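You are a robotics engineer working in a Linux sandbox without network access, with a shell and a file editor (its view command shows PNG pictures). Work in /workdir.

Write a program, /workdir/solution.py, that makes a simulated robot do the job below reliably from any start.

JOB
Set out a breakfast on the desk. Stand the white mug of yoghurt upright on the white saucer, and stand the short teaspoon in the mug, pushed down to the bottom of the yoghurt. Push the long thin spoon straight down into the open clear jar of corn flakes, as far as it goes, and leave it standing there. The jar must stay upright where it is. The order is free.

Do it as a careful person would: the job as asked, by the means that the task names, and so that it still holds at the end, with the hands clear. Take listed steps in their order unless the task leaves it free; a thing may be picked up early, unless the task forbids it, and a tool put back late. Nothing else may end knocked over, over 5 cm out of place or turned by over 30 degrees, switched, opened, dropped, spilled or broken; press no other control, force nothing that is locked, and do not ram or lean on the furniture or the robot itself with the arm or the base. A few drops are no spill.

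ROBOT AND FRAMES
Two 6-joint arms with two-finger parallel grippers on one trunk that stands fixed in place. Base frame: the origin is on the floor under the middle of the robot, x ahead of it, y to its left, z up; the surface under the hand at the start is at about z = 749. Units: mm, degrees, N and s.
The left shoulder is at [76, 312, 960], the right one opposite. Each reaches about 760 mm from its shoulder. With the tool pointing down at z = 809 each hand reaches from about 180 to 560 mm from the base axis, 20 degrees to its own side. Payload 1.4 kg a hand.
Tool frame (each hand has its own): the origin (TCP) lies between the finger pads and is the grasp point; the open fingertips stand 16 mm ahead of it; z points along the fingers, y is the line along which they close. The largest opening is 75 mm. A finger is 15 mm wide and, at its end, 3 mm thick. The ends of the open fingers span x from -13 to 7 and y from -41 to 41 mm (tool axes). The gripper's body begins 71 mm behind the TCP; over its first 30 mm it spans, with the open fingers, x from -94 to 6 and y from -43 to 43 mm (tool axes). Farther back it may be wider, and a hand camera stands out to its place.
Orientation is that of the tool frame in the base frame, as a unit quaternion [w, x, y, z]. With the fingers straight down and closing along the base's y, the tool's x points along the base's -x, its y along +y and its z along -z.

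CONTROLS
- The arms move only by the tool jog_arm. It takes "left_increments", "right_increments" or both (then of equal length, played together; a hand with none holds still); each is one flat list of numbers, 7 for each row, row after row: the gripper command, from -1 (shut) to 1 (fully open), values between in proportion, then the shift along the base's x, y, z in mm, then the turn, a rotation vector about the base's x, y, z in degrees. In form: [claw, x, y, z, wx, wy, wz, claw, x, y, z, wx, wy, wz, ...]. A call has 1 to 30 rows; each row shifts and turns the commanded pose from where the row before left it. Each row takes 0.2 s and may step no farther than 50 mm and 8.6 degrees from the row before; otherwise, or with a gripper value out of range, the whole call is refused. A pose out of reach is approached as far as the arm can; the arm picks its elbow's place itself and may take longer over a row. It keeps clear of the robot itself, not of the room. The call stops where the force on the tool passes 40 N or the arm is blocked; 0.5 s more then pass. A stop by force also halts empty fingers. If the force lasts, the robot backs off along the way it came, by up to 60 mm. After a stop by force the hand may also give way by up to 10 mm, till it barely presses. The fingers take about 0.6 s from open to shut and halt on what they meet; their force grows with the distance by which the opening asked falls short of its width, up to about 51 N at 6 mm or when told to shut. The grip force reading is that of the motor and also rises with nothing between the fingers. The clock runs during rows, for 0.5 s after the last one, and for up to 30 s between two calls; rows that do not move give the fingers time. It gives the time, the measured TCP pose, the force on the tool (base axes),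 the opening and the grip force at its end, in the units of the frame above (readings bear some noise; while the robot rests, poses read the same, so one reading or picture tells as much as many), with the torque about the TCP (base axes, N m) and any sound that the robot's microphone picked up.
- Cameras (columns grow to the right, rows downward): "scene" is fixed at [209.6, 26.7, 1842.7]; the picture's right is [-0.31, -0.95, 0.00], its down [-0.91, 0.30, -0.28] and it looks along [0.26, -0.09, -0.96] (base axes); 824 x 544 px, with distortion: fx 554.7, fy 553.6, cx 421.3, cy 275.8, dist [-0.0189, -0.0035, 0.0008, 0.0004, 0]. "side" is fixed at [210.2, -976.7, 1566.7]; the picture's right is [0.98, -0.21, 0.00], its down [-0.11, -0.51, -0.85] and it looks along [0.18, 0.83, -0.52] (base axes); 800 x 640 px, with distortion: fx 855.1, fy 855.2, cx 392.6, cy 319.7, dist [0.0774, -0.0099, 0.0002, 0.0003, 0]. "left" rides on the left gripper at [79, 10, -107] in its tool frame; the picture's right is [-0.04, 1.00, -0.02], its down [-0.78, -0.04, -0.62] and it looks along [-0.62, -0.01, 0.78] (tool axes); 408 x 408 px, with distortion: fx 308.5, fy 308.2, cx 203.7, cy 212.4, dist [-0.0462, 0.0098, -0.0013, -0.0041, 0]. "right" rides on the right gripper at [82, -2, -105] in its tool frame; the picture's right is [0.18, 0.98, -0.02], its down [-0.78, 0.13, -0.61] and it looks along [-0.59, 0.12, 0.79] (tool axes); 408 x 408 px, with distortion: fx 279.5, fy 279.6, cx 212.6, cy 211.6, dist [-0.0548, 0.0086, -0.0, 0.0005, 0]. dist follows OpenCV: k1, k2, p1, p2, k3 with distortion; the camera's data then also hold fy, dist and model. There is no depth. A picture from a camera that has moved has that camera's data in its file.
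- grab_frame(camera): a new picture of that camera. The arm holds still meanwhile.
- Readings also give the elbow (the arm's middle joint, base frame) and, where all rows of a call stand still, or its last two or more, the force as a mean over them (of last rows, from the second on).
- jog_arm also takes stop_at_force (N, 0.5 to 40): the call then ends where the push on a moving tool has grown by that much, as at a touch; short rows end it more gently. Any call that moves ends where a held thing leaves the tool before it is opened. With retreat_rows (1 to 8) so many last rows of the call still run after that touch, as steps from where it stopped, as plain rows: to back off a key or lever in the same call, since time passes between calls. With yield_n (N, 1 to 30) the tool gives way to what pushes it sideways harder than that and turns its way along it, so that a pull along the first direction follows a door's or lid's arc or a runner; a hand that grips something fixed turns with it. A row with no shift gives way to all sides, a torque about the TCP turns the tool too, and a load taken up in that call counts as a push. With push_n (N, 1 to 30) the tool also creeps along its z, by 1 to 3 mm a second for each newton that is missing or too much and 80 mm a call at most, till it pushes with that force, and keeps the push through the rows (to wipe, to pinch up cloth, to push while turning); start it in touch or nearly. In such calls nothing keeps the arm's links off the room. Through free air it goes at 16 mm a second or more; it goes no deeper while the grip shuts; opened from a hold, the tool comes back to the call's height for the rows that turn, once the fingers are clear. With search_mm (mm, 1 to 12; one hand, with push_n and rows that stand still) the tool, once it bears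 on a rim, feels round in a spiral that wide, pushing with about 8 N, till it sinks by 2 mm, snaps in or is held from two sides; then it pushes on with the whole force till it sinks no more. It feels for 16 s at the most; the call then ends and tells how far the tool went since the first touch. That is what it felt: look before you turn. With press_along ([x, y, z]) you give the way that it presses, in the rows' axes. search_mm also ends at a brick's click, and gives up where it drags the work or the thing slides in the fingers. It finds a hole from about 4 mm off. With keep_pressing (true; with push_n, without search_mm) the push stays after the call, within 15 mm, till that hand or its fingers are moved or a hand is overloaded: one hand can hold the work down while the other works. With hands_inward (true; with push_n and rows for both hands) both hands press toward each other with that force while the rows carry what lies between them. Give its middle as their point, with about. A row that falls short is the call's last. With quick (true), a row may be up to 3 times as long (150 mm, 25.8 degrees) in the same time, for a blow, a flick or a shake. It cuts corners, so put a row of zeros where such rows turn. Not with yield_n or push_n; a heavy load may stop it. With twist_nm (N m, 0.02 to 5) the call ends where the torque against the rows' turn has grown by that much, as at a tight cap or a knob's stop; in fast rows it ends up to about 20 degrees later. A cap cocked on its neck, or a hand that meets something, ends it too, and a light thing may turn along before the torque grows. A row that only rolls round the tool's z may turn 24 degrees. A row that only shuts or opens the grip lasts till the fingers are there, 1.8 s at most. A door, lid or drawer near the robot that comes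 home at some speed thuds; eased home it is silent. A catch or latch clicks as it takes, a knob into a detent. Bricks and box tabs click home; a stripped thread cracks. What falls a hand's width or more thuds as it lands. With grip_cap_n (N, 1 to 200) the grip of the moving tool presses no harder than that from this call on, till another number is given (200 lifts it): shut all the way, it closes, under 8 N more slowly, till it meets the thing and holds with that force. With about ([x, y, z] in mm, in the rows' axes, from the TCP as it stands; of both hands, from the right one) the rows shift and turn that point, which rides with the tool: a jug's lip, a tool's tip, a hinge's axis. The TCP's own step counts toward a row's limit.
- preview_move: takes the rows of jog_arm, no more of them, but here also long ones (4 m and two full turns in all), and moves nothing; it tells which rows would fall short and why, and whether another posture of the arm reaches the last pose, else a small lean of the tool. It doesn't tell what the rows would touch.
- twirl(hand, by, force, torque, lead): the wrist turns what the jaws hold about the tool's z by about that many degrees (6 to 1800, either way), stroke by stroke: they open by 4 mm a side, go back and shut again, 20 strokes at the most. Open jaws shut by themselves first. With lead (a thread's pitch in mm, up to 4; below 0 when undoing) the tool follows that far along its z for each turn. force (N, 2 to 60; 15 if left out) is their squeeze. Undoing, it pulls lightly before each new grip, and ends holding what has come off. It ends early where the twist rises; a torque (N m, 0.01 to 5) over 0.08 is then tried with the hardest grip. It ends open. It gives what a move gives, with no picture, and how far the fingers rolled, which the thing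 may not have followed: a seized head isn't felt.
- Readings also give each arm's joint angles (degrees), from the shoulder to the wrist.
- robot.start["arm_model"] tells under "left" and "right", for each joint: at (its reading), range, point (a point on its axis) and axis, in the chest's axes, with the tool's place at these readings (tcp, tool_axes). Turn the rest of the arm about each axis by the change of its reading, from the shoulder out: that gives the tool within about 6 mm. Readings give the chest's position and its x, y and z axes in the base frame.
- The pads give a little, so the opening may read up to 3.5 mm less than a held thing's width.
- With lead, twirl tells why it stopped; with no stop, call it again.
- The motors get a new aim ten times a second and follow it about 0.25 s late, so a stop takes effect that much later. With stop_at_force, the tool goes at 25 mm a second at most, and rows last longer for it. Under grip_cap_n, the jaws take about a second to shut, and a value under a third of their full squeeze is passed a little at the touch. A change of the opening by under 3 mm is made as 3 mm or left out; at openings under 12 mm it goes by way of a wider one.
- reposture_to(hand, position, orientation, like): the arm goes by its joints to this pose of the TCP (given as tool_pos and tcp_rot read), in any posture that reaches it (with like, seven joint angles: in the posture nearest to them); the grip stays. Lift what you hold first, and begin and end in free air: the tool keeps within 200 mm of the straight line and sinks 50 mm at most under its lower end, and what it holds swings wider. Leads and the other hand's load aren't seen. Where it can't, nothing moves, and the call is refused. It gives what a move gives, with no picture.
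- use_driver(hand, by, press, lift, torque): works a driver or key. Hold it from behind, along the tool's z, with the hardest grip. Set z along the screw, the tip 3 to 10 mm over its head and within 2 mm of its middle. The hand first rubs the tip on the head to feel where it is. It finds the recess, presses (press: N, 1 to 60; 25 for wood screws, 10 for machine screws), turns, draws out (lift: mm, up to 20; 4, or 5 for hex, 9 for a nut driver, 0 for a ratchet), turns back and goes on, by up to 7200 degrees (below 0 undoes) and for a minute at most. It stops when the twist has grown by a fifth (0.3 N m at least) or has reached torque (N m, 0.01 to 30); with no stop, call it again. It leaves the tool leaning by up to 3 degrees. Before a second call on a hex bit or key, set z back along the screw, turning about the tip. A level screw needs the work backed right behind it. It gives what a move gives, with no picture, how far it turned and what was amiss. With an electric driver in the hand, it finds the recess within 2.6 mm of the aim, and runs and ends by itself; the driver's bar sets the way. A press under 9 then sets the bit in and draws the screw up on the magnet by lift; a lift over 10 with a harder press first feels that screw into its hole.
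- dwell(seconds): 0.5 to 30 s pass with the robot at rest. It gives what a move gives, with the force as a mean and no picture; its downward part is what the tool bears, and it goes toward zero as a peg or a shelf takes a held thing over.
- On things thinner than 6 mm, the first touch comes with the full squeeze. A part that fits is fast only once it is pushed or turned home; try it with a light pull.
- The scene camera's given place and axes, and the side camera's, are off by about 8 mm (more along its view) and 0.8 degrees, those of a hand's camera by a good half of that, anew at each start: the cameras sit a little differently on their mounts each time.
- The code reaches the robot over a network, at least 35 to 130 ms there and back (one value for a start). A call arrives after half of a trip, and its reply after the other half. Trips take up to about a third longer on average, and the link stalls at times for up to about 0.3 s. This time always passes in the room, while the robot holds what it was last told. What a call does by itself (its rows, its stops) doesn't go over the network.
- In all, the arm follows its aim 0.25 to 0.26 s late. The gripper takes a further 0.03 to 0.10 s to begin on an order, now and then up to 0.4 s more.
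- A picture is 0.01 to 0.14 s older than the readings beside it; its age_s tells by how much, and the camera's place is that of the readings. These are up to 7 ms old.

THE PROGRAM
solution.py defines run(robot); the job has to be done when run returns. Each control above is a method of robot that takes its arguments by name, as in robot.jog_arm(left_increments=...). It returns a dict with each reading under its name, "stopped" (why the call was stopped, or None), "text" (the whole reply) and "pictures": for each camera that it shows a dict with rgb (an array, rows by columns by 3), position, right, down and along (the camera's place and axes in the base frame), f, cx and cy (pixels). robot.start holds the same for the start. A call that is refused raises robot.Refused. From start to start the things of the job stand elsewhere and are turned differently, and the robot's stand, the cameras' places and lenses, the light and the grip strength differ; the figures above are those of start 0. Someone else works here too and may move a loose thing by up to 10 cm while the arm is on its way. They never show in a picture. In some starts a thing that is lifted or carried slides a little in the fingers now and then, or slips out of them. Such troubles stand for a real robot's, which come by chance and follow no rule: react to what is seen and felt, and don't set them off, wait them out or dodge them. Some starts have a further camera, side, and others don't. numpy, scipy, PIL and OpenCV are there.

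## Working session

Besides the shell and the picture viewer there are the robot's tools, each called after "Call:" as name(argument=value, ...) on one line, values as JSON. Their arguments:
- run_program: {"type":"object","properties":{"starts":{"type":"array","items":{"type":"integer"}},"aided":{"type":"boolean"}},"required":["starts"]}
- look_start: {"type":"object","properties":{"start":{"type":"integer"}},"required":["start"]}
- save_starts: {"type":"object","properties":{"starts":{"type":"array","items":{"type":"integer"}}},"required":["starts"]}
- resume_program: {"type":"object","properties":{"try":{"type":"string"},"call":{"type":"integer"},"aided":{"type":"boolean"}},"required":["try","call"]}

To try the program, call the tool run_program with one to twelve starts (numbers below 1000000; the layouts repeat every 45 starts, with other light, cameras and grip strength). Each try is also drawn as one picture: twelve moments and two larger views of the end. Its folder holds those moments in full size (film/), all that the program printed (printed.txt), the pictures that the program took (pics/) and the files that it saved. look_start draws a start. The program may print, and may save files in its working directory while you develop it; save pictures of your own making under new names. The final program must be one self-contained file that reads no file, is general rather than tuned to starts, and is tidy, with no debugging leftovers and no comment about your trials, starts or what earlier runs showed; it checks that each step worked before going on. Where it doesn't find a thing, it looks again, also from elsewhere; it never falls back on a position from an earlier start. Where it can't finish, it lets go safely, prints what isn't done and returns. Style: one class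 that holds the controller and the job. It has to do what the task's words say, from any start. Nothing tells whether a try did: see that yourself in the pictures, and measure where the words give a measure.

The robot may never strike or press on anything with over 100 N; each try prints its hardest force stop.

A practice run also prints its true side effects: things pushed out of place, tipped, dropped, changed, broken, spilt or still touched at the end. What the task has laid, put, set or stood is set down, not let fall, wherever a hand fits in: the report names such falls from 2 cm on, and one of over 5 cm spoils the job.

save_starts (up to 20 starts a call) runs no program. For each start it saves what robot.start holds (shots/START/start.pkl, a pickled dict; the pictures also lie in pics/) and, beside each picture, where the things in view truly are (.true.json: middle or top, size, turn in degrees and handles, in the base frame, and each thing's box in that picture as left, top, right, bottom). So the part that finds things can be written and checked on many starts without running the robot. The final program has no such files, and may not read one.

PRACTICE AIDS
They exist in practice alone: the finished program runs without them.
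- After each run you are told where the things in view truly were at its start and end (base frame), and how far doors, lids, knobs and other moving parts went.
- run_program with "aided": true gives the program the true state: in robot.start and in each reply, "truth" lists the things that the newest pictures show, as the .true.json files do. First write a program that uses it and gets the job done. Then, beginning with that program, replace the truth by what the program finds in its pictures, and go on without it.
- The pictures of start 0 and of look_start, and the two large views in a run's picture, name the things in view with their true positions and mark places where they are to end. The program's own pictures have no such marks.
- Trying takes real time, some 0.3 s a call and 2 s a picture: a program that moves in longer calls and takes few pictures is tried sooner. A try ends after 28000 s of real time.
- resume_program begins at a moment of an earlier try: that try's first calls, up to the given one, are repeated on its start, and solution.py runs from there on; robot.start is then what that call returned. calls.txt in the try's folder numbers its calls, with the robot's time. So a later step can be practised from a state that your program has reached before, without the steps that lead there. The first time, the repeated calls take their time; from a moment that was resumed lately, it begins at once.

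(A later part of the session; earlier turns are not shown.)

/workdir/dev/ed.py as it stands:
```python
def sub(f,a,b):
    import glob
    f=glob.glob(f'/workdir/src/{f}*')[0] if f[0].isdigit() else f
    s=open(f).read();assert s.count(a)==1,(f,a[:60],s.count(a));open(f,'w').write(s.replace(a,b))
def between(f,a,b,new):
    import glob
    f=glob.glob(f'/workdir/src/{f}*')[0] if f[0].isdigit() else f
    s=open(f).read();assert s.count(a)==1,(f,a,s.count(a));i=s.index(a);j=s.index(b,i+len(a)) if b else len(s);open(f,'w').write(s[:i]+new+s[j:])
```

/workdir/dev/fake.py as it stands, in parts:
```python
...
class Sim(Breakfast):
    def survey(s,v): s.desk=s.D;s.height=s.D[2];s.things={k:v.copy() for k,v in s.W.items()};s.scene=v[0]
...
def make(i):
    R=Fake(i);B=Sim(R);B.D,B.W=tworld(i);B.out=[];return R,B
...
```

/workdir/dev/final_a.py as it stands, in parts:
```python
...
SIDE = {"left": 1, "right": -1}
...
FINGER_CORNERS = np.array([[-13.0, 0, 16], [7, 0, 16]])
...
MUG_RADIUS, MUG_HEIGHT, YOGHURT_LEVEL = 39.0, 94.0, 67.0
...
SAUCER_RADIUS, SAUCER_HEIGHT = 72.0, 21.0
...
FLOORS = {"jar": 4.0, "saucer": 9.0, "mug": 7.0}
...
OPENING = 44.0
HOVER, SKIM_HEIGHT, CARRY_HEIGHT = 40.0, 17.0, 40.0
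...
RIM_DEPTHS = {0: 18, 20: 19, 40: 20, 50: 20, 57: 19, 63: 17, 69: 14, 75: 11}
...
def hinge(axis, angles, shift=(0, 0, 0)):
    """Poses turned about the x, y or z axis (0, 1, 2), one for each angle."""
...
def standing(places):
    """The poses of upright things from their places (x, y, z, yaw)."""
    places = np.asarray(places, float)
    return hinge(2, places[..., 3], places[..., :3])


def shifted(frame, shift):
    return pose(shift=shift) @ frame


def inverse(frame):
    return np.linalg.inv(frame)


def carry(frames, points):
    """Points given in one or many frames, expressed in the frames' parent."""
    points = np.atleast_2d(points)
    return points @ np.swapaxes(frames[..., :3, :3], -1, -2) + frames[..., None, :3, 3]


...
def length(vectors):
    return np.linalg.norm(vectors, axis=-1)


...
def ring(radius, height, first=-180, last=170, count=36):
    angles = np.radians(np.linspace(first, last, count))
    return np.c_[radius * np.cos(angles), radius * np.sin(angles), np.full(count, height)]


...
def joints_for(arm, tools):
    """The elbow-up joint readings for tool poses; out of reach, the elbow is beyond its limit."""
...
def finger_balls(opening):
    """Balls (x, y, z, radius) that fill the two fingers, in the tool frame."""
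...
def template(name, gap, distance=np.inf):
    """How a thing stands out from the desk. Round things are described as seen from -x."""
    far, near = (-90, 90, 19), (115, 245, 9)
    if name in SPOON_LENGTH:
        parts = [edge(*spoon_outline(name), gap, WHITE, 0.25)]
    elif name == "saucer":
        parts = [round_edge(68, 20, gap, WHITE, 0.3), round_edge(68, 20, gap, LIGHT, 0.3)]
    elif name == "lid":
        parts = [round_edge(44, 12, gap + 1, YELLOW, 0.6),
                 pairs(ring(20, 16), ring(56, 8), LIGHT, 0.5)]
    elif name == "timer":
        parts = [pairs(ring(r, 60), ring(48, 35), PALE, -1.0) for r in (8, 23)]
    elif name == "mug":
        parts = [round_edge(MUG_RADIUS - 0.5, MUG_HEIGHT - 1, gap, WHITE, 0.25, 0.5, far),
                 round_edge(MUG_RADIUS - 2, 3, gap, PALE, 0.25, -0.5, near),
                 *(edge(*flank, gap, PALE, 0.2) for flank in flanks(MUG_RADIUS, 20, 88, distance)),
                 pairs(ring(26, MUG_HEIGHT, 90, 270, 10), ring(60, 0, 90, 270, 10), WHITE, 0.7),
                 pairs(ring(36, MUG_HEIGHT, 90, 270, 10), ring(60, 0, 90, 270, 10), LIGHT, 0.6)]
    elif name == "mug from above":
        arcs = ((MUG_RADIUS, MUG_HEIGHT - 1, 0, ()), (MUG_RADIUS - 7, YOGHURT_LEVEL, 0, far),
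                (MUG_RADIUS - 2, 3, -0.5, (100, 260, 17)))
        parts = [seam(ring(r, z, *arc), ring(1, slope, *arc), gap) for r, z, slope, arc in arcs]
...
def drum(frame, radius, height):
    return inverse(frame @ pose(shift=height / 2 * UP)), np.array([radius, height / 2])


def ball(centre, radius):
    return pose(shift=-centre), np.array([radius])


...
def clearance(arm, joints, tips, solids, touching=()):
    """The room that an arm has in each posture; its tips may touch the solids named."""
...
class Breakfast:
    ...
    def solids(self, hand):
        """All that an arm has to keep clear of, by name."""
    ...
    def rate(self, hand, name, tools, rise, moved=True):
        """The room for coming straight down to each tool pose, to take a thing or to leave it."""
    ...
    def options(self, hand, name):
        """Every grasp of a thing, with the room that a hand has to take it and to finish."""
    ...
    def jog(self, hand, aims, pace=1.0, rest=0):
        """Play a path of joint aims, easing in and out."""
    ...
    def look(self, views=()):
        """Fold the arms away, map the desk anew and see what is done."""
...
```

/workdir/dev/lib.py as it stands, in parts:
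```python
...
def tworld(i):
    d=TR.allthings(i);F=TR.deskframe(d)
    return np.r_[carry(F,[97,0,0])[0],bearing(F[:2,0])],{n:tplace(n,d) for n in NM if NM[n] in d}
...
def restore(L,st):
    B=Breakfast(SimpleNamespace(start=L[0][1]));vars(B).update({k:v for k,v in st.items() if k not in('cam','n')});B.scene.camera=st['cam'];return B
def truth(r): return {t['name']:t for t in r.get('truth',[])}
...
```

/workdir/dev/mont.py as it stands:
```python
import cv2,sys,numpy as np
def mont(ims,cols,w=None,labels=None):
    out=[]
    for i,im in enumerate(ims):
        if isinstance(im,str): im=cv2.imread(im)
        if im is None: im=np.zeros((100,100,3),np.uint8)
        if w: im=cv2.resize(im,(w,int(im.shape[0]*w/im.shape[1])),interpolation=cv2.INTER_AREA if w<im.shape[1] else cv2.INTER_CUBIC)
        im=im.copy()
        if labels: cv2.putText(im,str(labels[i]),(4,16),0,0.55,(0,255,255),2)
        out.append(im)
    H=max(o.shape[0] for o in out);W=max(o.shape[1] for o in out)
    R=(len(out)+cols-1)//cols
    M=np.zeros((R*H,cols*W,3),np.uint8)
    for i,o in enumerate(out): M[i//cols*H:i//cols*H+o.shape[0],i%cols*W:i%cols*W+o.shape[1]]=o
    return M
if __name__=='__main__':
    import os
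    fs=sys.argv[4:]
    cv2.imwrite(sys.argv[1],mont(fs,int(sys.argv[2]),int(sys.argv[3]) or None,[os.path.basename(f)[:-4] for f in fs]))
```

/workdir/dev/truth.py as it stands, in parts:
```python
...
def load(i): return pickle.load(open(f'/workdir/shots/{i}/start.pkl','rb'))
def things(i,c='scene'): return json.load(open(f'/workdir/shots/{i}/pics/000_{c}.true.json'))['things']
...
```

View /workdir/dev/m1.png

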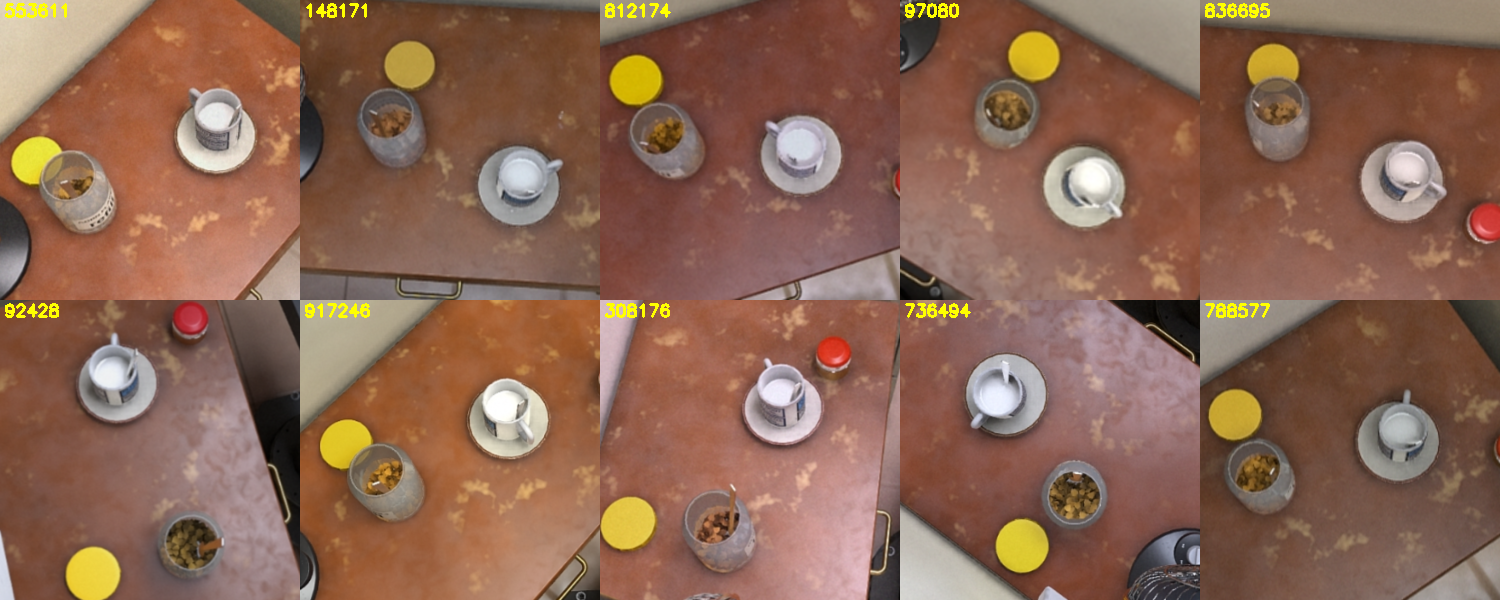

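Call:
run_program(starts=[635032,467724,691046,867923,672705,537704,446509,370812,269586,364432])

```text
start 635032: the program ran to its end; ended at 425 s after 232 calls; force stops 0; side effects: none; picture: runs/043_start635032/film.png
truly, at the start (base frame, mm): diner mug middle [715.0, -285.0, 796.0], turned 12.0 degrees; saucer middle [553.0, -200.0, 760.0], turned -167.0 degrees; teaspoon middle [375.0, -216.0, 751.0], turned 113.0 degrees; soda spoon middle [453.0, 17.0, 751.0], turned -95.0 degrees; corn flakes jar middle [544.0, -41.0, 824.0], turned 10.0 degrees; dial middle [447.0, -374.0, 797.0], turned to 0.0 degrees (shut 0.0, open 355.0); kitchen timer middle [447.0, -374.0, 766.0], turned -73.0 degrees; desk fan speed dial middle [517.0, 204.0, 796.0], turned to 0.0 degrees (shut 0.0, open 120.0); desk fan vanes middle [545.0, 210.0, 1014.0], turned to 0.0 degrees (shut 0.0, open 180.0); desk fan middle [585.0, 220.0, 948.0], turned -76.0 degrees; permit file drawer middle [452.0, -673.0, 790.0], slid to 0.0 (shut 0.0, open 360.0); desk drawer middle [441.0, 27.0, 641.0], slid to 0.0 (shut 0.0, open 300.0); sales ledger middle [602.0, -671.0, 1001.0], turned -170.0 degrees
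truly, at the end (base frame, mm): diner mug middle [567.0, -189.0, 805.0], turned 37.0 degrees; saucer middle [553.0, -200.0, 760.0], turned -167.0 degrees; teaspoon middle [526.0, -195.0, 839.0], turned -2.0 degrees; soda spoon middle [519.0, -52.0, 860.0], turned 29.0 degrees; corn flakes jar middle [544.0, -41.0, 824.0], turned 10.0 degrees; desk fan vanes middle [545.0, 210.0, 1014.0], turned to 0.0 degrees (shut 0.0, open 180.0); dial middle [447.0, -374.0, 797.0], turned to 0.0 degrees (shut 0.0, open 355.0); kitchen timer middle [447.0, -374.0, 766.0], turned -73.0 degrees; desk fan speed dial middle [517.0, 204.0, 796.0], turned to 0.0 degrees (shut 0.0, open 120.0); desk fan middle [585.0, 220.0, 948.0], turned -76.0 degrees; permit file drawer middle [452.0, -673.0, 790.0], slid to 0.0 (shut 0.0, open 360.0)
truly, parts that move: dial turns from 0 (shut) to 355 (open) degrees: 0 at the start, 0 to 0 on the way, 0 at the end; desk fan speed dial turns from 0 (shut) to 120 (open) degrees: 0 at the start, 0 to 0 on the way, 0 at the end; desk fan vanes turns from 0 (shut) to 180 (open) degrees: 0 at the start, 0 to 0 on the way, 0 at the end; permit file drawer slides from 0 (shut) to 360 (open) mm: 0 at the start, 0 to 0 on the way, 0 at the end; desk drawer slides from 0 (shut) to 300 (open) mm: 0 at the start, 0 to 0 on the way, 0 at the end; first aid cabinet door turns from 0 (shut) to 105 (open) degrees: 0 at the start, 0 to 0 on the way, 0 at the end

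start 467724: the program ran to its end; ended at 652 s after 329 calls; force stops 0; side effects: none; picture: runs/043_start467724/film.png
truly, at the start (base frame, mm): diner mug middle [696.0, -212.0, 798.0], turned -169.0 degrees; saucer middle [489.0, -134.0, 762.0], turned -89.0 degrees; teaspoon middle [361.0, -67.0, 754.0], turned -75.0 degrees; soda spoon middle [332.0, 112.0, 754.0], turned -59.0 degrees; corn flakes jar middle [505.0, 37.0, 826.0], turned -113.0 degrees; dial middle [452.0, -300.0, 799.0], turned to 0.0 degrees (shut 0.0, open 355.0); kitchen timer middle [452.0, -300.0, 768.0], turned -86.0 degrees; desk fan middle [514.0, 348.0, 951.0], turned -133.0 degrees; desk fan speed dial middle [463.0, 395.0, 798.0], turned to 0.0 degrees (shut 0.0, open 120.0); desk fan vanes middle [483.0, 376.0, 1016.0], turned to 0.0 degrees (shut 0.0, open 180.0); desk drawer middle [452.0, 1.0, 643.0], slid to 0.0 (shut 0.0, open 300.0); corn flakes jar cap middle [650.0, 96.0, 759.0], turned -152.0 degrees; permit file drawer middle [511.0, -697.0, 793.0], slid to 0.0 (shut 0.0, open 360.0)
truly, at the end (base frame, mm): diner mug middle [448.0, -95.0, 807.0], turned 122.0 degrees; saucer middle [457.0, -111.0, 762.0], turned -74.0 degrees; teaspoon middle [429.0, -109.0, 842.0], turned 2.0 degrees; soda spoon middle [483.0, 20.0, 863.0], turned 29.0 degrees; corn flakes jar middle [505.0, 37.0, 826.0], turned -113.0 degrees; desk fan vanes middle [483.0, 376.0, 1016.0], turned to 0.0 degrees (shut 0.0, open 180.0); desk fan middle [514.0, 348.0, 951.0], turned -133.0 degrees; desk fan speed dial middle [463.0, 395.0, 798.0], turned to 0.0 degrees (shut 0.0, open 120.0); dial middle [452.0, -300.0, 799.0], turned to 0.0 degrees (shut 0.0, open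 355.0); kitchen timer middle [452.0, -300.0, 768.0], turned -86.0 degrees
truly, parts that move: dial turns from 0 (shut) to 355 (open) degrees: 0 at the start, 0 to 0 on the way, 0 at the end; desk fan speed dial turns from 0 (shut) to 120 (open) degrees: 0 at the start, 0 to 0 on the way, 0 at the end; desk fan vanes turns from 0 (shut) to 180 (open) degrees: 0 at the start, 0 to 0 on the way, 0 at the end; desk drawer slides from 0 (shut) to 300 (open) mm: 0 at the start, 0 to 0 on the way, 0 at the end; permit file drawer slides from 0 (shut) to 360 (open) mm: 0 at the start, 0 to 0 on the way, 0 at the end; first aid cabinet door turns from 0 (shut) to 105 (open) degrees: 0 at the start, 0 to 0 on the way, 0 at the end
Taking a new look: stopped in row 4 (left hand): the held thing left the tool; the commanded pose is now the measured one
Taking a new look: stopped in row 4 (right hand): the held thing left the tool; the commanded pose is now the measured one
Taking a new look: stopped in row 6 (right hand): the held thing left the tool; the commanded pose is now the measured one
Taking a new look: stopped in row 1 (right hand): the held thing left the tool; the commanded pose is now the measured one
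Taking a new look: the saucer is no longer where it was

start 691046: the program ran to its end; ended at 434 s after 232 calls; force stops 0; side effects: none; picture: runs/043_start691046/film.png
truly, at the start (base frame, mm): diner mug middle [690.0, -217.0, 795.0], turned 86.0 degrees; saucer middle [512.0, -176.0, 758.0], turned -8.0 degrees; teaspoon middle [349.0, -111.0, 750.0], turned -107.0 degrees; soda spoon middle [347.0, 109.0, 750.0], turned -109.0 degrees; corn flakes jar middle [510.0, 37.0, 823.0], turned 100.0 degrees; dial middle [356.0, -374.0, 795.0], turned to 0.0 degrees (shut 0.0, open 355.0); kitchen timer middle [356.0, -374.0, 765.0], turned -54.0 degrees; desk fan speed dial middle [565.0, 290.0, 795.0], turned to 0.0 degrees (shut 0.0, open 120.0); desk fan vanes middle [588.0, 273.0, 1013.0], turned to 0.0 degrees (shut 0.0, open 180.0); desk fan middle [622.0, 249.0, 947.0], turned -125.0 degrees; desk drawer middle [421.0, 33.0, 640.0], slid to 0.0 (shut 0.0, open 300.0); permit file drawer middle [441.0, -667.0, 789.0], slid to 0.0 (shut 0.0, open 360.0); sales ledger middle [587.0, -672.0, 1000.0], turned -179.0 degrees
truly, at the end (base frame, mm): diner mug middle [503.0, -161.0, 804.0], turned 122.0 degrees; saucer middle [512.0, -176.0, 758.0], turned -8.0 degrees; teaspoon middle [487.0, -189.0, 839.0], turned 39.0 degrees; soda spoon middle [488.0, 20.0, 859.0], turned 31.0 degrees; corn flakes jar middle [510.0, 37.0, 823.0], turned 100.0 degrees; dial middle [356.0, -374.0, 795.0], turned to 0.0 degrees (shut 0.0, open 355.0); kitchen timer middle [356.0, -374.0, 765.0], turned -54.0 degrees; desk fan vanes middle [588.0, 273.0, 1013.0], turned to 0.0 degrees (shut 0.0, open 180.0); desk fan speed dial middle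 [565.0, 290.0, 795.0], turned to 0.0 degrees (shut 0.0, open 120.0); desk fan middle [622.0, 249.0, 947.0], turned -125.0 degrees; permit file drawer middle [441.0, -667.0, 789.0], slid to 0.0 (shut 0.0, open 360.0); sales ledger middle [587.0, -672.0, 1000.0], turned -179.0 degrees
truly, parts that move: dial turns from 0 (shut) to 355 (open) degrees: 0 at the start, 0 to 0 on the way, 0 at the end; desk fan speed dial turns from 0 (shut) to 120 (open) degrees: 0 at the start, 0 to 0 on the way, 0 at the end; desk fan vanes turns from 0 (shut) to 180 (open) degrees: 0 at the start, 0 to 0 on the way, 0 at the end; desk drawer slides from 0 (shut) to 300 (open) mm: 0 at the start, 0 to 0 on the way, 0 at the end; permit file drawer slides from 0 (shut) to 360 (open) mm: 0 at the start, 0 to 0 on the way, 0 at the end; first aid cabinet door turns from 0 (shut) to 105 (open) degrees: 0 at the start, 0 to 0 on the way, 0 at the end

start 867923: the program ran to its end; ended at 832 s after 446 calls; force stops 0; side effects: none; picture: runs/043_start867923/film.png
truly, at the start (base frame, mm): diner mug middle [731.0, -56.0, 792.0], turned -138.0 degrees; saucer middle [535.0, -78.0, 756.0], turned 91.0 degrees; teaspoon middle [380.0, -35.0, 748.0], turned 162.0 degrees; soda spoon middle [433.0, 205.0, 748.0], turned 92.0 degrees; corn flakes jar middle [549.0, 123.0, 820.0], turned 107.0 degrees; dial middle [407.0, -281.0, 793.0], turned to 0.0 degrees (shut 0.0, open 355.0); kitchen timer middle [407.0, -281.0, 762.0], turned -106.0 degrees; desk fan speed dial middle [562.0, 355.0, 792.0], turned to 0.0 degrees (shut 0.0, open 120.0); desk fan middle [612.0, 306.0, 945.0], turned -135.0 degrees; desk fan vanes middle [582.0, 335.0, 1010.0], turned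 to 0.0 degrees (shut 0.0, open 180.0); desk drawer middle [471.0, -13.0, 637.0], slid to 0.0 (shut 0.0, open 300.0); permit file drawer middle [500.0, -713.0, 787.0], slid to 0.0 (shut 0.0, open 360.0)
truly, at the end (base frame, mm): diner mug middle [520.0, -99.0, 801.0], turned -128.0 degrees; saucer middle [530.0, -85.0, 756.0], turned 102.0 degrees; teaspoon middle [503.0, -96.0, 836.0], turned 21.0 degrees; soda spoon middle [521.0, 126.0, 857.0], turned -11.0 degrees; corn flakes jar middle [549.0, 123.0, 820.0], turned 107.0 degrees; desk fan vanes middle [582.0, 335.0, 1010.0], turned to 0.0 degrees (shut 0.0, open 180.0); dial middle [407.0, -281.0, 793.0], turned to 0.0 degrees (shut 0.0, open 355.0); kitchen timer middle [407.0, -281.0, 762.0], turned -106.0 degrees; desk fan speed dial middle [562.0, 355.0, 792.0], turned to 0.0 degrees (shut 0.0, open 120.0); desk fan middle [612.0, 306.0, 945.0], turned -135.0 degrees
truly, parts that move: dial turns from 0 (shut) to 355 (open) degrees: 0 at the start, 0 to 0 on the way, 0 at the end; desk fan speed dial turns from 0 (shut) to 120 (open) degrees: 0 at the start, 0 to 0 on the way, 0 at the end; desk fan vanes turns from 0 (shut) to 180 (open) degrees: 0 at the start, 0 to 0 on the way, 0 at the end; desk drawer slides from 0 (shut) to 300 (open) mm: 0 at the start, 0 to 0 on the way, 0 at the end; permit file drawer slides from 0 (shut) to 360 (open) mm: 0 at the start, 0 to 0 on the way, 0 at the end; first aid cabinet door turns from 0 (shut) to 105 (open) degrees: 0 at the start, 0 to 0 on the way, 0 at the end
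Taking a new look: the mug is no longer where it was
Taking a new look: stopped in row 8 (right hand): the held thing left the tool; the commanded pose is now the measured one
Taking a new look: stopped in row 6 (right hand): the held thing left the tool; the commanded pose is now the measured one
Taking a new look: the mug is no longer where it was
Taking a new look: the saucer is no longer where it was
Taking a new look: the saucer is no longer where it was
Taking a new look: stopped in row 3 (left hand): the held thing left the tool; the commanded pose is now the measured one

start 672705: the program ran to its end; ended at 495 s after 249 calls; force stops 0; side effects: none; picture: runs/043_start672705/film.png
truly, at the start (base frame, mm): diner mug middle [690.0, -197.0, 796.0], turned 32.0 degrees; saucer middle [471.0, -99.0, 760.0], turned -3.0 degrees; teaspoon middle [321.0, -119.0, 752.0], turned -75.0 degrees; soda spoon middle [362.0, 147.0, 752.0], turned -74.0 degrees; corn flakes jar middle [506.0, 97.0, 824.0], turned -148.0 degrees; dial middle [380.0, -258.0, 797.0], turned to 0.0 degrees (shut 0.0, open 355.0); kitchen timer middle [380.0, -258.0, 766.0], turned -83.0 degrees; desk fan vanes middle [460.0, 318.0, 1014.0], turned to 0.0 degrees (shut 0.0, open 180.0); desk fan speed dial middle [434.0, 329.0, 796.0], turned to 0.0 degrees (shut 0.0, open 120.0); desk fan middle [498.0, 300.0, 949.0], turned -115.0 degrees; permit file drawer middle [424.0, -670.0, 791.0], slid to 0.0 (shut 0.0, open 360.0); sales ledger middle [519.0, -661.0, 1002.0], turned 175.0 degrees; desk drawer middle [419.0, 31.0, 641.0], slid to 0.0 (shut 0.0, open 300.0)
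truly, at the end (base frame, mm): diner mug middle [482.0, -82.0, 805.0], turned 68.0 degrees; saucer middle [471.0, -99.0, 760.0], turned -3.0 degrees; teaspoon middle [447.0, -97.0, 840.0], turned 1.0 degrees; soda spoon middle [482.0, 94.0, 860.0], turned 10.0 degrees; corn flakes jar middle [506.0, 97.0, 824.0], turned -148.0 degrees; desk fan vanes middle [460.0, 318.0, 1014.0], turned to 0.0 degrees (shut 0.0, open 180.0); dial middle [380.0, -258.0, 797.0], turned to 0.0 degrees (shut 0.0, open 355.0); kitchen timer middle [380.0, -258.0, 766.0], turned -83.0 degrees; desk fan middle [498.0, 300.0, 949.0], turned -115.0 degrees; desk fan speed dial middle [434.0, 329.0, 796.0], turned to 0.0 degrees (shut 0.0, open 120.0); sales ledger middle [519.0, -661.0, 1002.0], turned 175.0 degrees; permit file drawer middle [424.0, -670.0, 791.0], slid to 0.0 (shut 0.0, open 360.0)
truly, parts that move: dial turns from 0 (shut) to 355 (open) degrees: 0 at the start, 0 to 0 on the way, 0 at the end; desk fan vanes turns from 0 (shut) to 180 (open) degrees: 0 at the start, 0 to 0 on the way, 0 at the end; desk fan speed dial turns from 0 (shut) to 120 (open) degrees: 0 at the start, 0 to 0 on the way, 0 at the end; permit file drawer slides from 0 (shut) to 360 (open) mm: 0 at the start, 0 to 0 on the way, 0 at the end; desk drawer slides from 0 (shut) to 300 (open) mm: 0 at the start, 0 to 0 on the way, 0 at the end; first aid cabinet door turns from 0 (shut) to 105 (open) degrees: 0 at the start, 0 to 0 on the way, 0 at the end
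Taking a new look: stopped in row 4 (left hand): the held thing left the tool; the commanded pose is now the measured one

start 537704: the program ran to its end; ended at 544 s after 271 calls; force stops 0; side effects: none; picture: runs/043_start537704/film.png
truly, at the start (base frame, mm): diner mug middle [661.0, -294.0, 798.0], turned -121.0 degrees; saucer middle [482.0, -161.0, 761.0], turned -175.0 degrees; teaspoon middle [344.0, -149.0, 753.0], turned 80.0 degrees; soda spoon middle [445.0, 63.0, 753.0], turned -77.0 degrees; corn flakes jar middle [547.0, 16.0, 826.0], turned 79.0 degrees; dial middle [362.0, -351.0, 798.0], turned to 0.0 degrees (shut 0.0, open 355.0); kitchen timer middle [362.0, -351.0, 768.0], turned -107.0 degrees; desk fan speed dial middle [552.0, 293.0, 798.0], turned to 0.0 degrees (shut 0.0, open 120.0); desk fan vanes middle [577.0, 280.0, 1016.0], turned to 0.0 degrees (shut 0.0, open 180.0); desk fan middle [614.0, 260.0, 950.0], turned -118.0 degrees; desk drawer middle [413.0, 33.0, 643.0], slid to 0.0 (shut 0.0, open 300.0); permit file drawer middle [393.0, -667.0, 792.0], slid to 0.0 (shut 0.0, open 360.0); sales ledger middle [519.0, -654.0, 1003.0], turned 178.0 degrees; corn flakes jar cap middle [669.0, 4.0, 759.0], turned -162.0 degrees
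truly, at the end (base frame, mm): diner mug middle [483.0, -176.0, 807.0], turned -87.0 degrees; saucer middle [482.0, -161.0, 761.0], turned -175.0 degrees; teaspoon middle [456.0, -155.0, 841.0], turned -16.0 degrees; soda spoon middle [522.0, 26.0, 862.0], turned -30.0 degrees; corn flakes jar middle [547.0, 16.0, 826.0], turned 79.0 degrees; dial middle [362.0, -351.0, 798.0], turned to 0.0 degrees (shut 0.0, open 355.0); kitchen timer middle [362.0, -351.0, 768.0], turned -107.0 degrees; desk fan vanes middle [577.0, 280.0, 1016.0], turned to 0.0 degrees (shut 0.0, open 180.0); desk fan middle [614.0, 260.0, 950.0], turned -118.0 degrees; sales ledger middle [519.0, -654.0, 1003.0], turned 178.0 degrees
truly, parts that move: dial turns from 0 (shut) to 355 (open) degrees: 0 at the start, 0 to 0 on the way, 0 at the end; desk fan speed dial turns from 0 (shut) to 120 (open) degrees: 0 at the start, 0 to 0 on the way, 0 at the end; desk fan vanes turns from 0 (shut) to 180 (open) degrees: 0 at the start, 0 to 0 on the way, 0 at the end; desk drawer slides from 0 (shut) to 300 (open) mm: 0 at the start, 0 to 0 on the way, 0 at the end; permit file drawer slides from 0 (shut) to 360 (open) mm: 0 at the start, 0 to 0 on the way, 0 at the end; first aid cabinet door turns from 0 (shut) to 105 (open) degrees: 0 at the start, 0 to 0 on the way, 0 at the end
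Taking a new look: stopped in row 5 (left hand): the held thing left the tool; the commanded pose is now the measured one

start 446509: the program ran to its end; ended at 386 s after 183 calls; force stops 0; side effects: none; picture: runs/043_start446509/film.png
truly, at the start (base frame, mm): diner mug middle [757.0, -94.0, 793.0], turned -97.0 degrees; saucer middle [583.0, -123.0, 756.0], turned 45.0 degrees; teaspoon middle [374.0, -150.0, 748.0], turned 95.0 degrees; soda spoon middle [465.0, 163.0, 748.0], turned -113.0 degrees; corn flakes jar middle [615.0, 65.0, 821.0], turned 61.0 degrees; dial middle [469.0, -339.0, 793.0], turned to 0.0 degrees (shut 0.0, open 355.0); kitchen timer middle [469.0, -339.0, 763.0], turned -43.0 degrees; desk fan speed dial middle [672.0, 373.0, 793.0], turned to 0.0 degrees (shut 0.0, open 120.0); desk fan middle [716.0, 318.0, 945.0], turned -141.0 degrees; desk fan vanes middle [690.0, 351.0, 1011.0], turned to 0.0 degrees (shut 0.0, open 180.0); desk drawer middle [488.0, -9.0, 638.0], slid to 0.0 (shut 0.0, open 300.0); permit file drawer middle [414.0, -705.0, 787.0], slid to 0.0 (shut 0.0, open 360.0); corn flakes jar cap middle [758.0, 81.0, 754.0], turned 122.0 degrees
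truly, at the end (base frame, mm): diner mug middle [757.0, -94.0, 793.0], turned -97.0 degrees; saucer middle [583.0, -123.0, 756.0], turned 45.0 degrees; teaspoon middle [743.0, -100.0, 827.0], turned 54.0 degrees; soda spoon middle [590.0, 78.0, 857.0], turned -21.0 degrees; corn flakes jar middle [615.0, 65.0, 821.0], turned 61.0 degrees; dial middle [469.0, -339.0, 793.0], turned to 0.0 degrees (shut 0.0, open 355.0); kitchen timer middle [469.0, -339.0, 763.0], turned -43.0 degrees; desk fan vanes middle [690.0, 351.0, 1011.0], turned to 0.0 degrees (shut 0.0, open 180.0)
truly, parts that move: dial turns from 0 (shut) to 355 (open) degrees: 0 at the start, 0 to 0 on the way, 0 at the end; desk fan speed dial turns from 0 (shut) to 120 (open) degrees: 0 at the start, 0 to 0 on the way, 0 at the end; desk fan vanes turns from 0 (shut) to 180 (open) degrees: 0 at the start, 0 to 0 on the way, 0 at the end; desk drawer slides from 0 (shut) to 300 (open) mm: 0 at the start, 0 to 0 on the way, 0 at the end; permit file drawer slides from 0 (shut) to 360 (open) mm: 0 at the start, 0 to 0 on the way, 0 at the end; first aid cabinet door turns from 0 (shut) to 105 (open) degrees: 0 at the start, 0 to 0 on the way, 0 at the end
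Taking a new look: no hand has room to bring the mug to the saucer
Taking a new look: no hand has room to bring the mug to the saucer
Taking a new look: no hand has room to bring the mug to the saucer
Taking a new look: no hand has room to bring the mug to the saucer
Taking a new look: no hand has room to bring the mug to the saucer
Not done: the mug has not been brought to the saucer.

start 370812: the program ran to its end; ended at 581 s after 303 calls; force stops 0; side effects: none; picture: runs/043_start370812/film.png
truly, at the start (base frame, mm): diner mug middle [722.0, -38.0, 795.0], turned 4.0 degrees; saucer middle [557.0, -125.0, 759.0], turned 165.0 degrees; teaspoon middle [417.0, -55.0, 750.0], turned -94.0 degrees; soda spoon middle [460.0, 104.0, 750.0], turned -93.0 degrees; corn flakes jar middle [544.0, 26.0, 823.0], turned 5.0 degrees; dial middle [457.0, -320.0, 796.0], turned to 0.0 degrees (shut 0.0, open 355.0); kitchen timer middle [457.0, -320.0, 765.0], turned -102.0 degrees; desk fan speed dial middle [566.0, 276.0, 795.0], turned to 0.0 degrees (shut 0.0, open 120.0); desk fan vanes middle [587.0, 296.0, 1013.0], turned to 0.0 degrees (shut 0.0, open 180.0); desk fan middle [617.0, 325.0, 947.0], turned -46.0 degrees; desk drawer middle [549.0, 7.0, 640.0], slid to 0.0 (shut 0.0, open 300.0); permit file drawer middle [533.0, -694.0, 790.0], slid to 0.0 (shut 0.0, open 360.0)
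truly, at the end (base frame, mm): diner mug middle [578.0, -123.0, 804.0], turned 2.0 degrees; saucer middle [557.0, -125.0, 759.0], turned 165.0 degrees; teaspoon middle [537.0, -134.0, 838.0], turned 25.0 degrees; soda spoon middle [519.0, 11.0, 860.0], turned 30.0 degrees; corn flakes jar middle [544.0, 26.0, 823.0], turned 5.0 degrees; dial middle [457.0, -320.0, 796.0], turned to 0.0 degrees (shut 0.0, open 355.0); desk fan vanes middle [587.0, 296.0, 1013.0], turned to 0.0 degrees (shut 0.0, open 180.0); kitchen timer middle [457.0, -320.0, 765.0], turned -102.0 degrees; desk fan middle [617.0, 325.0, 947.0], turned -46.0 degrees; desk fan speed dial middle [566.0, 276.0, 795.0], turned to 0.0 degrees (shut 0.0, open 120.0)
truly, parts that move: dial turns from 0 (shut) to 355 (open) degrees: 0 at the start, 0 to 0 on the way, 0 at the end; desk fan speed dial turns from 0 (shut) to 120 (open) degrees: 0 at the start, 0 to 0 on the way, 0 at the end; desk fan vanes turns from 0 (shut) to 180 (open) degrees: 0 at the start, 0 to 0 on the way, 0 at the end; desk drawer slides from 0 (shut) to 300 (open) mm: 0 at the start, 0 to 0 on the way, 0 at the end; permit file drawer slides from 0 (shut) to 360 (open) mm: 0 at the start, 0 to 0 on the way, 0 at the end
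Taking a new look: stopped in row 7 (right hand): the held thing left the tool; the commanded pose is now the measured one

start 269586: the program ran to its end; ended at 496 s after 257 calls; force stops 0; side effects: none; picture: runs/043_start269586/film.png
truly, at the start (base frame, mm): diner mug middle [739.0, -186.0, 804.0], turned -25.0 degrees; saucer middle [515.0, -159.0, 767.0], turned 8.0 degrees; teaspoon middle [364.0, -87.0, 759.0], turned -88.0 degrees; soda spoon middle [414.0, 109.0, 759.0], turned 92.0 degrees; corn flakes jar middle [564.0, 5.0, 832.0], turned 47.0 degrees; dial middle [435.0, -384.0, 804.0], turned to 0.0 degrees (shut 0.0, open 355.0); kitchen timer middle [435.0, -384.0, 774.0], turned -116.0 degrees; desk fan speed dial middle [527.0, 271.0, 804.0], turned to 0.0 degrees (shut 0.0, open 120.0); desk fan vanes middle [551.0, 256.0, 1022.0], turned to 0.0 degrees (shut 0.0, open 180.0); desk fan middle [587.0, 235.0, 956.0], turned -121.0 degrees; desk drawer middle [486.0, -34.0, 649.0], slid to 0.0 (shut 0.0, open 300.0); permit file drawer middle [468.0, -734.0, 798.0], slid to 0.0 (shut 0.0, open 360.0)
truly, at the end (base frame, mm): diner mug middle [522.0, -164.0, 813.0], turned -40.0 degrees; saucer middle [515.0, -159.0, 767.0], turned 8.0 degrees; teaspoon middle [493.0, -175.0, 847.0], turned 47.0 degrees; soda spoon middle [537.0, 10.0, 868.0], turned -20.0 degrees; corn flakes jar middle [564.0, 5.0, 832.0], turned 47.0 degrees; desk fan vanes middle [551.0, 256.0, 1022.0], turned to 0.0 degrees (shut 0.0, open 180.0); dial middle [435.0, -384.0, 804.0], turned to 0.0 degrees (shut 0.0, open 355.0); kitchen timer middle [435.0, -384.0, 774.0], turned -116.0 degrees; desk fan speed dial middle [527.0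, 271.0, 804.0], turned to 0.0 degrees (shut 0.0, open 120.0); desk fan middle [587.0, 235.0, 956.0], turned -121.0 degrees; sales ledger middle [573.0, -711.0, 1009.0], turned -177.0 degrees
truly, parts that move: dial turns from 0 (shut) to 355 (open) degrees: 0 at the start, 0 to 0 on the way, 0 at the end; desk fan speed dial turns from 0 (shut) to 120 (open) degrees: 0 at the start, 0 to 0 on the way, 0 at the end; desk fan vanes turns from 0 (shut) to 180 (open) degrees: 0 at the start, 0 to 0 on the way, 0 at the end; desk drawer slides from 0 (shut) to 300 (open) mm: 0 at the start, 0 to 0 on the way, 0 at the end; permit file drawer slides from 0 (shut) to 360 (open) mm: 0 at the start, 0 to 0 on the way, 0 at the end; first aid cabinet door turns from 0 (shut) to 105 (open) degrees: 0 at the start, 0 to 0 on the way, 0 at the end
Taking a new look: stopped in row 5 (right hand): the held thing left the tool; the commanded pose is now the measured one

start 364432: the program ran to its end; ended at 492 s after 255 calls; force stops 0; side effects: none; picture: runs/043_start364432/film.png
truly, at the start (base frame, mm): diner mug middle [695.0, -259.0, 806.0], turned -89.0 degrees; saucer middle [515.0, -314.0, 770.0], turned 74.0 degrees; teaspoon middle [408.0, -218.0, 762.0], turned 102.0 degrees; soda spoon middle [364.0, -37.0, 762.0], turned -7.0 degrees; corn flakes jar middle [555.0, -110.0, 834.0], turned 177.0 degrees; dial middle [352.0, -427.0, 807.0], turned to 0.0 degrees (shut 0.0, open 355.0); kitchen timer middle [352.0, -427.0, 776.0], turned -143.0 degrees; desk fan middle [587.0, 99.0, 959.0], turned -49.0 degrees; desk fan speed dial middle [534.0, 53.0, 806.0], turned to 0.0 degrees (shut 0.0, open 120.0); desk fan vanes middle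 [556.0, 72.0, 1024.0], turned to 0.0 degrees (shut 0.0, open 180.0); desk drawer middle [429.0, -40.0, 651.0], slid to 0.0 (shut 0.0, open 300.0); corn flakes jar cap middle [697.0, -92.0, 767.0], turned 143.0 degrees; permit file drawer middle [369.0, -738.0, 801.0], slid to 0.0 (shut 0.0, open 360.0)
truly, at the end (base frame, mm): diner mug middle [518.0, -330.0, 815.0], turned -93.0 degrees; saucer middle [515.0, -314.0, 770.0], turned 74.0 degrees; teaspoon middle [495.0, -300.0, 850.0], turned -26.0 degrees; soda spoon middle [533.0, -97.0, 871.0], turned -50.0 degrees; corn flakes jar middle [555.0, -110.0, 834.0], turned 177.0 degrees; dial middle [352.0, -427.0, 807.0], turned to 0.0 degrees (shut 0.0, open 355.0); kitchen timer middle [352.0, -427.0, 776.0], turned -143.0 degrees; desk fan vanes middle [556.0, 72.0, 1024.0], turned to 0.0 degrees (shut 0.0, open 180.0); desk fan middle [587.0, 99.0, 959.0], turned -49.0 degrees; sales ledger middle [473.0, -756.0, 1012.0], turned 167.0 degrees
truly, parts that move: dial turns from 0 (shut) to 355 (open) degrees: 0 at the start, 0 to 0 on the way, 0 at the end; desk fan speed dial turns from 0 (shut) to 120 (open) degrees: 0 at the start, 0 to 0 on the way, 0 at the end; desk fan vanes turns from 0 (shut) to 180 (open) degrees: 0 at the start, 0 to 0 on the way, 0 at the end; desk drawer slides from 0 (shut) to 300 (open) mm: 0 at the start, 0 to 0 on the way, 0 at the end; permit file drawer slides from 0 (shut) to 360 (open) mm: 0 at the start, 0 to 0 on the way, 0 at the end; first aid cabinet door turns from 0 (shut) to 105 (open) degrees: 0 at the start, 0 to 0 on the way, 0 at the end
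```

```bash
cd /workdir/dev; export OMP_NUM_THREADS=1 OPENBLAS_NUM_THREADS=1; cat > g21.py <<'EOF'
from fake import *
for i in map(int,sys.argv[1:]):
    R,B=make(i);B.survey(B.first_views[:1]);B.look();print(i,B.things['mug'],carry(inverse(standing(B.desk)),B.things['mug'][:3])[0],B.desk)
    for hand in SIDE:
        o=B.options(hand,'mug');T=standing(B.things['mug'])@o.takes;q=joints_for(B.arm[hand],T);S=B.solids(hand)
        for k,lean in enumerate(RIM_DEPTHS):
            sl=np.arange(72*k,72*k+72);c=clearance(B.arm[hand],q[sl],finger_balls(OPENING),S,('desk','mug'));j=sl[c.argmax()]
            if c.max()<-20: continue
            per={n:int(clearance(B.arm[hand],q[[j]],finger_balls(OPENING),{n:S[n]} if n else {},('desk','mug'))[0]) for n in [*S,'']}
            print(' ',hand,lean,'taking %.0f'%o.taking[sl].max(),'at0 %.0f'%c.max(),q[j].round(),{n:v for n,v in per.items() if v<min(30,per['']) or not n})
EOF
python3 g21.py 19 8; cd ../runs; ls 043_start467724/pics/*scene.png | xargs -n1 basename | cut -c1-3 | tr '\n' ' '
```

```text
19 [759.  -77.6 746.  -97. ] [178.6 -47.2   0. ] [584.7 -16.6 746.   -4.5]
  right 69 taking 3 at0 3 [20. 79. 34.  0. 25. 10.] {'saucer': 3, 'mug handle': 3, '': 35}
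  right 75 taking -8 at0 -8 [ 12.  82.  32.  -5. -39. -13.] {'desk': 21, 'saucer': -7, 'mug handle': 21, '': 26}
8 [ 743.3  -45.   745.  -138. ] [172.5 -50.2   0. ] [567.8  -6.5 745.    3.9]
  right 63 taking -99 at0 -3 [ 21.  81.  26.  10. -10.  -5.] {'': -2}
  right 69 taking 18 at0 20 [ 16.  80.  32.   3. -33. -14.] {'saucer': 22, 'mug handle': 19, '': 23}
  right 75 taking 18 at0 18 [ 15.  81.  35. -11. -17.  -5.] {'desk': 21, 'room': 29, 'mug handle': 18, '': 40}
000 004 036 043 064 069 087 124 148 154 190 194 213 217 235 239 258 280 284 300 316 319 336 361 
```

```bash
cd /workdir/dev; export OMP_NUM_THREADS=1 OPENBLAS_NUM_THREADS=1; cat > g22.py <<'EOF'
from fake import *
def G(lean,depth,back=0,step=5):
    out=[]
    for side,turn in product((-1,1),range(-60,90,step)):
        tool = hinge(1, 180 - lean);front, lowest = carry(tool, FINGER_CORNERS);slope = np.tan(np.radians(lean))
        ahead, behind = min(front[0] - lowest[0], depth / max(slope, 0.1)), depth * slope
        out.append(hinge(2, turn) @ shifted(tool, [(behind - ahead) / 2-back, side * (MUG_RADIUS - 5), MUG_HEIGHT - depth] - lowest))
    return np.array(out)
R,B=make(19);B.survey(B.first_views[:1]);B.look();m=B.things['mug'].copy()
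for ld in ((69,14),(75,11),(60,12),(63,12),(66,12),(69,11),(72,11),(63,12,4),(66,12,4),(69,11,4)):
    o=[]
    for dx in (-10,-5,0,5,10,15):
        B.things['mug']=m+[dx,0,0,0];o.append(int(B.rate('right','mug',standing(B.things['mug'])@G(*ld),HOVER,moved=False).max()))
    print(ld,o)
print(sorted([(int(length(tworld(i)[1]['mug'][:2]-[60,-300])),i) for i in TR.STARTS if i<45])[-8:])
L=pickle.load(open('/workdir/runs/041_start3113/log.pkl','rb'));last=None
for c,r,st in L[1:]:
    T=truth(r)
    if 'saucer' in T and (T['saucer']['centre']!=last or 124<st['n']<200): last=T['saucer']['centre'];print(st['n'],c,last,T.get('diner mug',{}).get('centre'))
J=pickle.load(open('/workdir/runs/041_start3113/jog.pkl','rb'));B=restore(L,[st for c,r,st in L[1:] if st['n']>130][0])
for n,h,aim,rows,rep,held in J:
    if 133<n<166 and n%2:
        B.reply=rep;T=B.tool(h);c=carry(T,[90,0,-117])[0];print(n,'cam low %.0f r %.0f'%(c[2]-26-B.height,length(c[:2]-B.things['saucer'][:2])),end=' | ')
EOF
python3 g22.py
```

```text
(69, 14) [1, 1, -99, -99, -99, -99]
(75, 11) [-9, -9, -9, -9, -99, -99]
(60, 12) [-99, -99, -99, -99, -99, -99]
(63, 12) [-99, -99, -99, -99, -99, -99]
(66, 12) [2, -99, -99, -99, -99, -99]
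(69, 11) [3, 3, 3, -99, -99, -99]
(72, 11) [-1, -1, -1, -1, -99, -99]
(63, 12, 4) [-99, -99, -99, -99, -99, -99]
(66, 12, 4) [2, 2, -99, -99, -99, -99]
(69, 11, 4) [3, 3, 3, -99, -99, -99]
[(703, 13), (705, 33), (709, 1), (712, 14), (729, 8), (733, 19), (759, 34), (943, 20)]
3 scene [535.0, -78.0, 756.0] [731.0, -56.0, 792.0]
125 scene [535.0, -78.0, 756.0] [731.0, -56.0, 792.0]
131 scene [535.0, -78.0, 756.0] [731.0, -56.0, 792.0]
132 right [535.0, -78.0, 756.0] [731.0, -56.0, 792.0]
146 right [535.0, -78.0, 756.0] [746.0, -54.0, 799.0]
172 right [535.0, -78.0, 756.0] [521.0, -310.0, 803.0]
180 right [535.0, -78.0, 756.0] [520.0, -310.0, 793.0]
187 scene [535.0, -78.0, 756.0] [520.0, -310.0, 792.0]
191 scene [535.0, -78.0, 756.0] [520.0, -310.0, 792.0]
192 right [535.0, -78.0, 756.0] [520.0, -310.0, 792.0]
284 right [538.0, -73.0, 756.0] [537.0, -72.0, 820.0]
301 right [539.0, -73.0, 756.0] [534.0, -72.0, 802.0]
325 right [542.0, -73.0, 756.0] [538.0, -69.0, 822.0]
135 cam low 15 r 94 | 137 cam low 15 r 95 | 139 cam low 23 r 96 | 141 cam low 26 r 94 | 143 cam low 28 r 92 | 145 cam low 29 r 95 | 147 cam low 40 r 109 | 149 cam low 28 r 111 | 151 cam low 24 r 106 | 153 cam low 27 r 113 | 155 cam low 29 r 126 | 157 cam low 30 r 131 | 159 cam low 29 r 116 | 161 cam low 32 r 107 | 163 cam low 28 r 106 | 165 cam low 31 r 108 | 
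```

```bash
cd /workdir/dev; export OMP_NUM_THREADS=1 OPENBLAS_NUM_THREADS=1; cp -r ../src src_v6; python3 - <<'EOF'
from ed import *
sub('30','''    if name == "mug":
        solids["mug handle"]''','''    if name == "saucer":
        rim = [ball(place[:3] + point, 12) for point in ring(60, SAUCER_HEIGHT - 12)[::2]]
        solids[name] = [drum(frame, SAUCER_RADIUS, FLOORS[name] + 2), *rim]
    if name == "mug":
        solids["mug handle"]''')
EOF
sed -i 's/range(-60,90,step)/range(0,360,step)/; /^print(sorted/,$d; s/for dx in (-10,-5,0,5,10,15)/for dx in (-10,-5,0,5,10,15,20)/' g22.py; sed -i 's/^for ld in .*/for ld in ((69,14,0,10),(75,11,0,10),(69,14),(75,11),(63,12),(66,12),(69,11),(72,11),(66,12,4),(69,11,4),(72,11,4),(75,10,4),(78,9,4)):/' g22.py; python3 g22.py; cat > g23.py <<'EOF'
import sys,glob,json,cv2,numpy as np
from mont import mont
ims=[];lab=[];d='/workdir/runs/'+sys.argv[1];x,y,w,lo,hi=map(float,sys.argv[2:7])
for f in sorted(glob.glob(d+'/pics/*scene.png')):
    n=int(f.split('/')[-1][:3])
    if not lo<=n<=hi: continue
    c=json.load(open(f[:-3]+'json'));im=cv2.imread(f)
    p=np.array([x,y,790])-c['position'];z=p@c['along'];u=(c['cx']+c['f']*(p@c['right'])/z,c['cy']+c['f']*(p@c['down'])/z);h=int(c['f']*w/z)
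    ims.append(cv2.getRectSubPix(im,(h,h),u));lab.append(n)
cv2.imwrite(sys.argv[7],mont(ims,6,260,lab))
EOF
python3 g23.py 043_start867923 570 -140 520 100 430 m1.png; python3 g23.py 043_start467724 540 -150 520 148 300 m2.png
```

```text
(69, 14, 0, 10) [12, 9, 7, 6, -99, -99, -99]
(75, 11, 0, 10) [5, -2, -1, 0, -7, -5, -99]
(69, 14) [13, 10, 8, 6, -99, -99, -99]
(75, 11) [5, 0, 4, 0, -4, -5, -99]
(63, 12) [30, -99, -99, -99, -99, -99, -99]
(66, 12) [23, 22, 17, -99, -99, -99, -99]
(69, 11) [16, 14, 12, 10, -99, -99, -99]
(72, 11) [9, 5, 3, 1, 0, -99, -99]
(66, 12, 4) [23, 23, 21, 11, -99, -99, -99]
(69, 11, 4) [16, 16, 14, 12, 10, -99, -99]
(72, 11, 4) [8, 7, 5, 3, 1, 0, -99]
(75, 10, 4) [13, 7, 2, 5, 0, -3, -5]
(78, 9, 4) [11, 5, 9, 3, 6, 1, -3]
```

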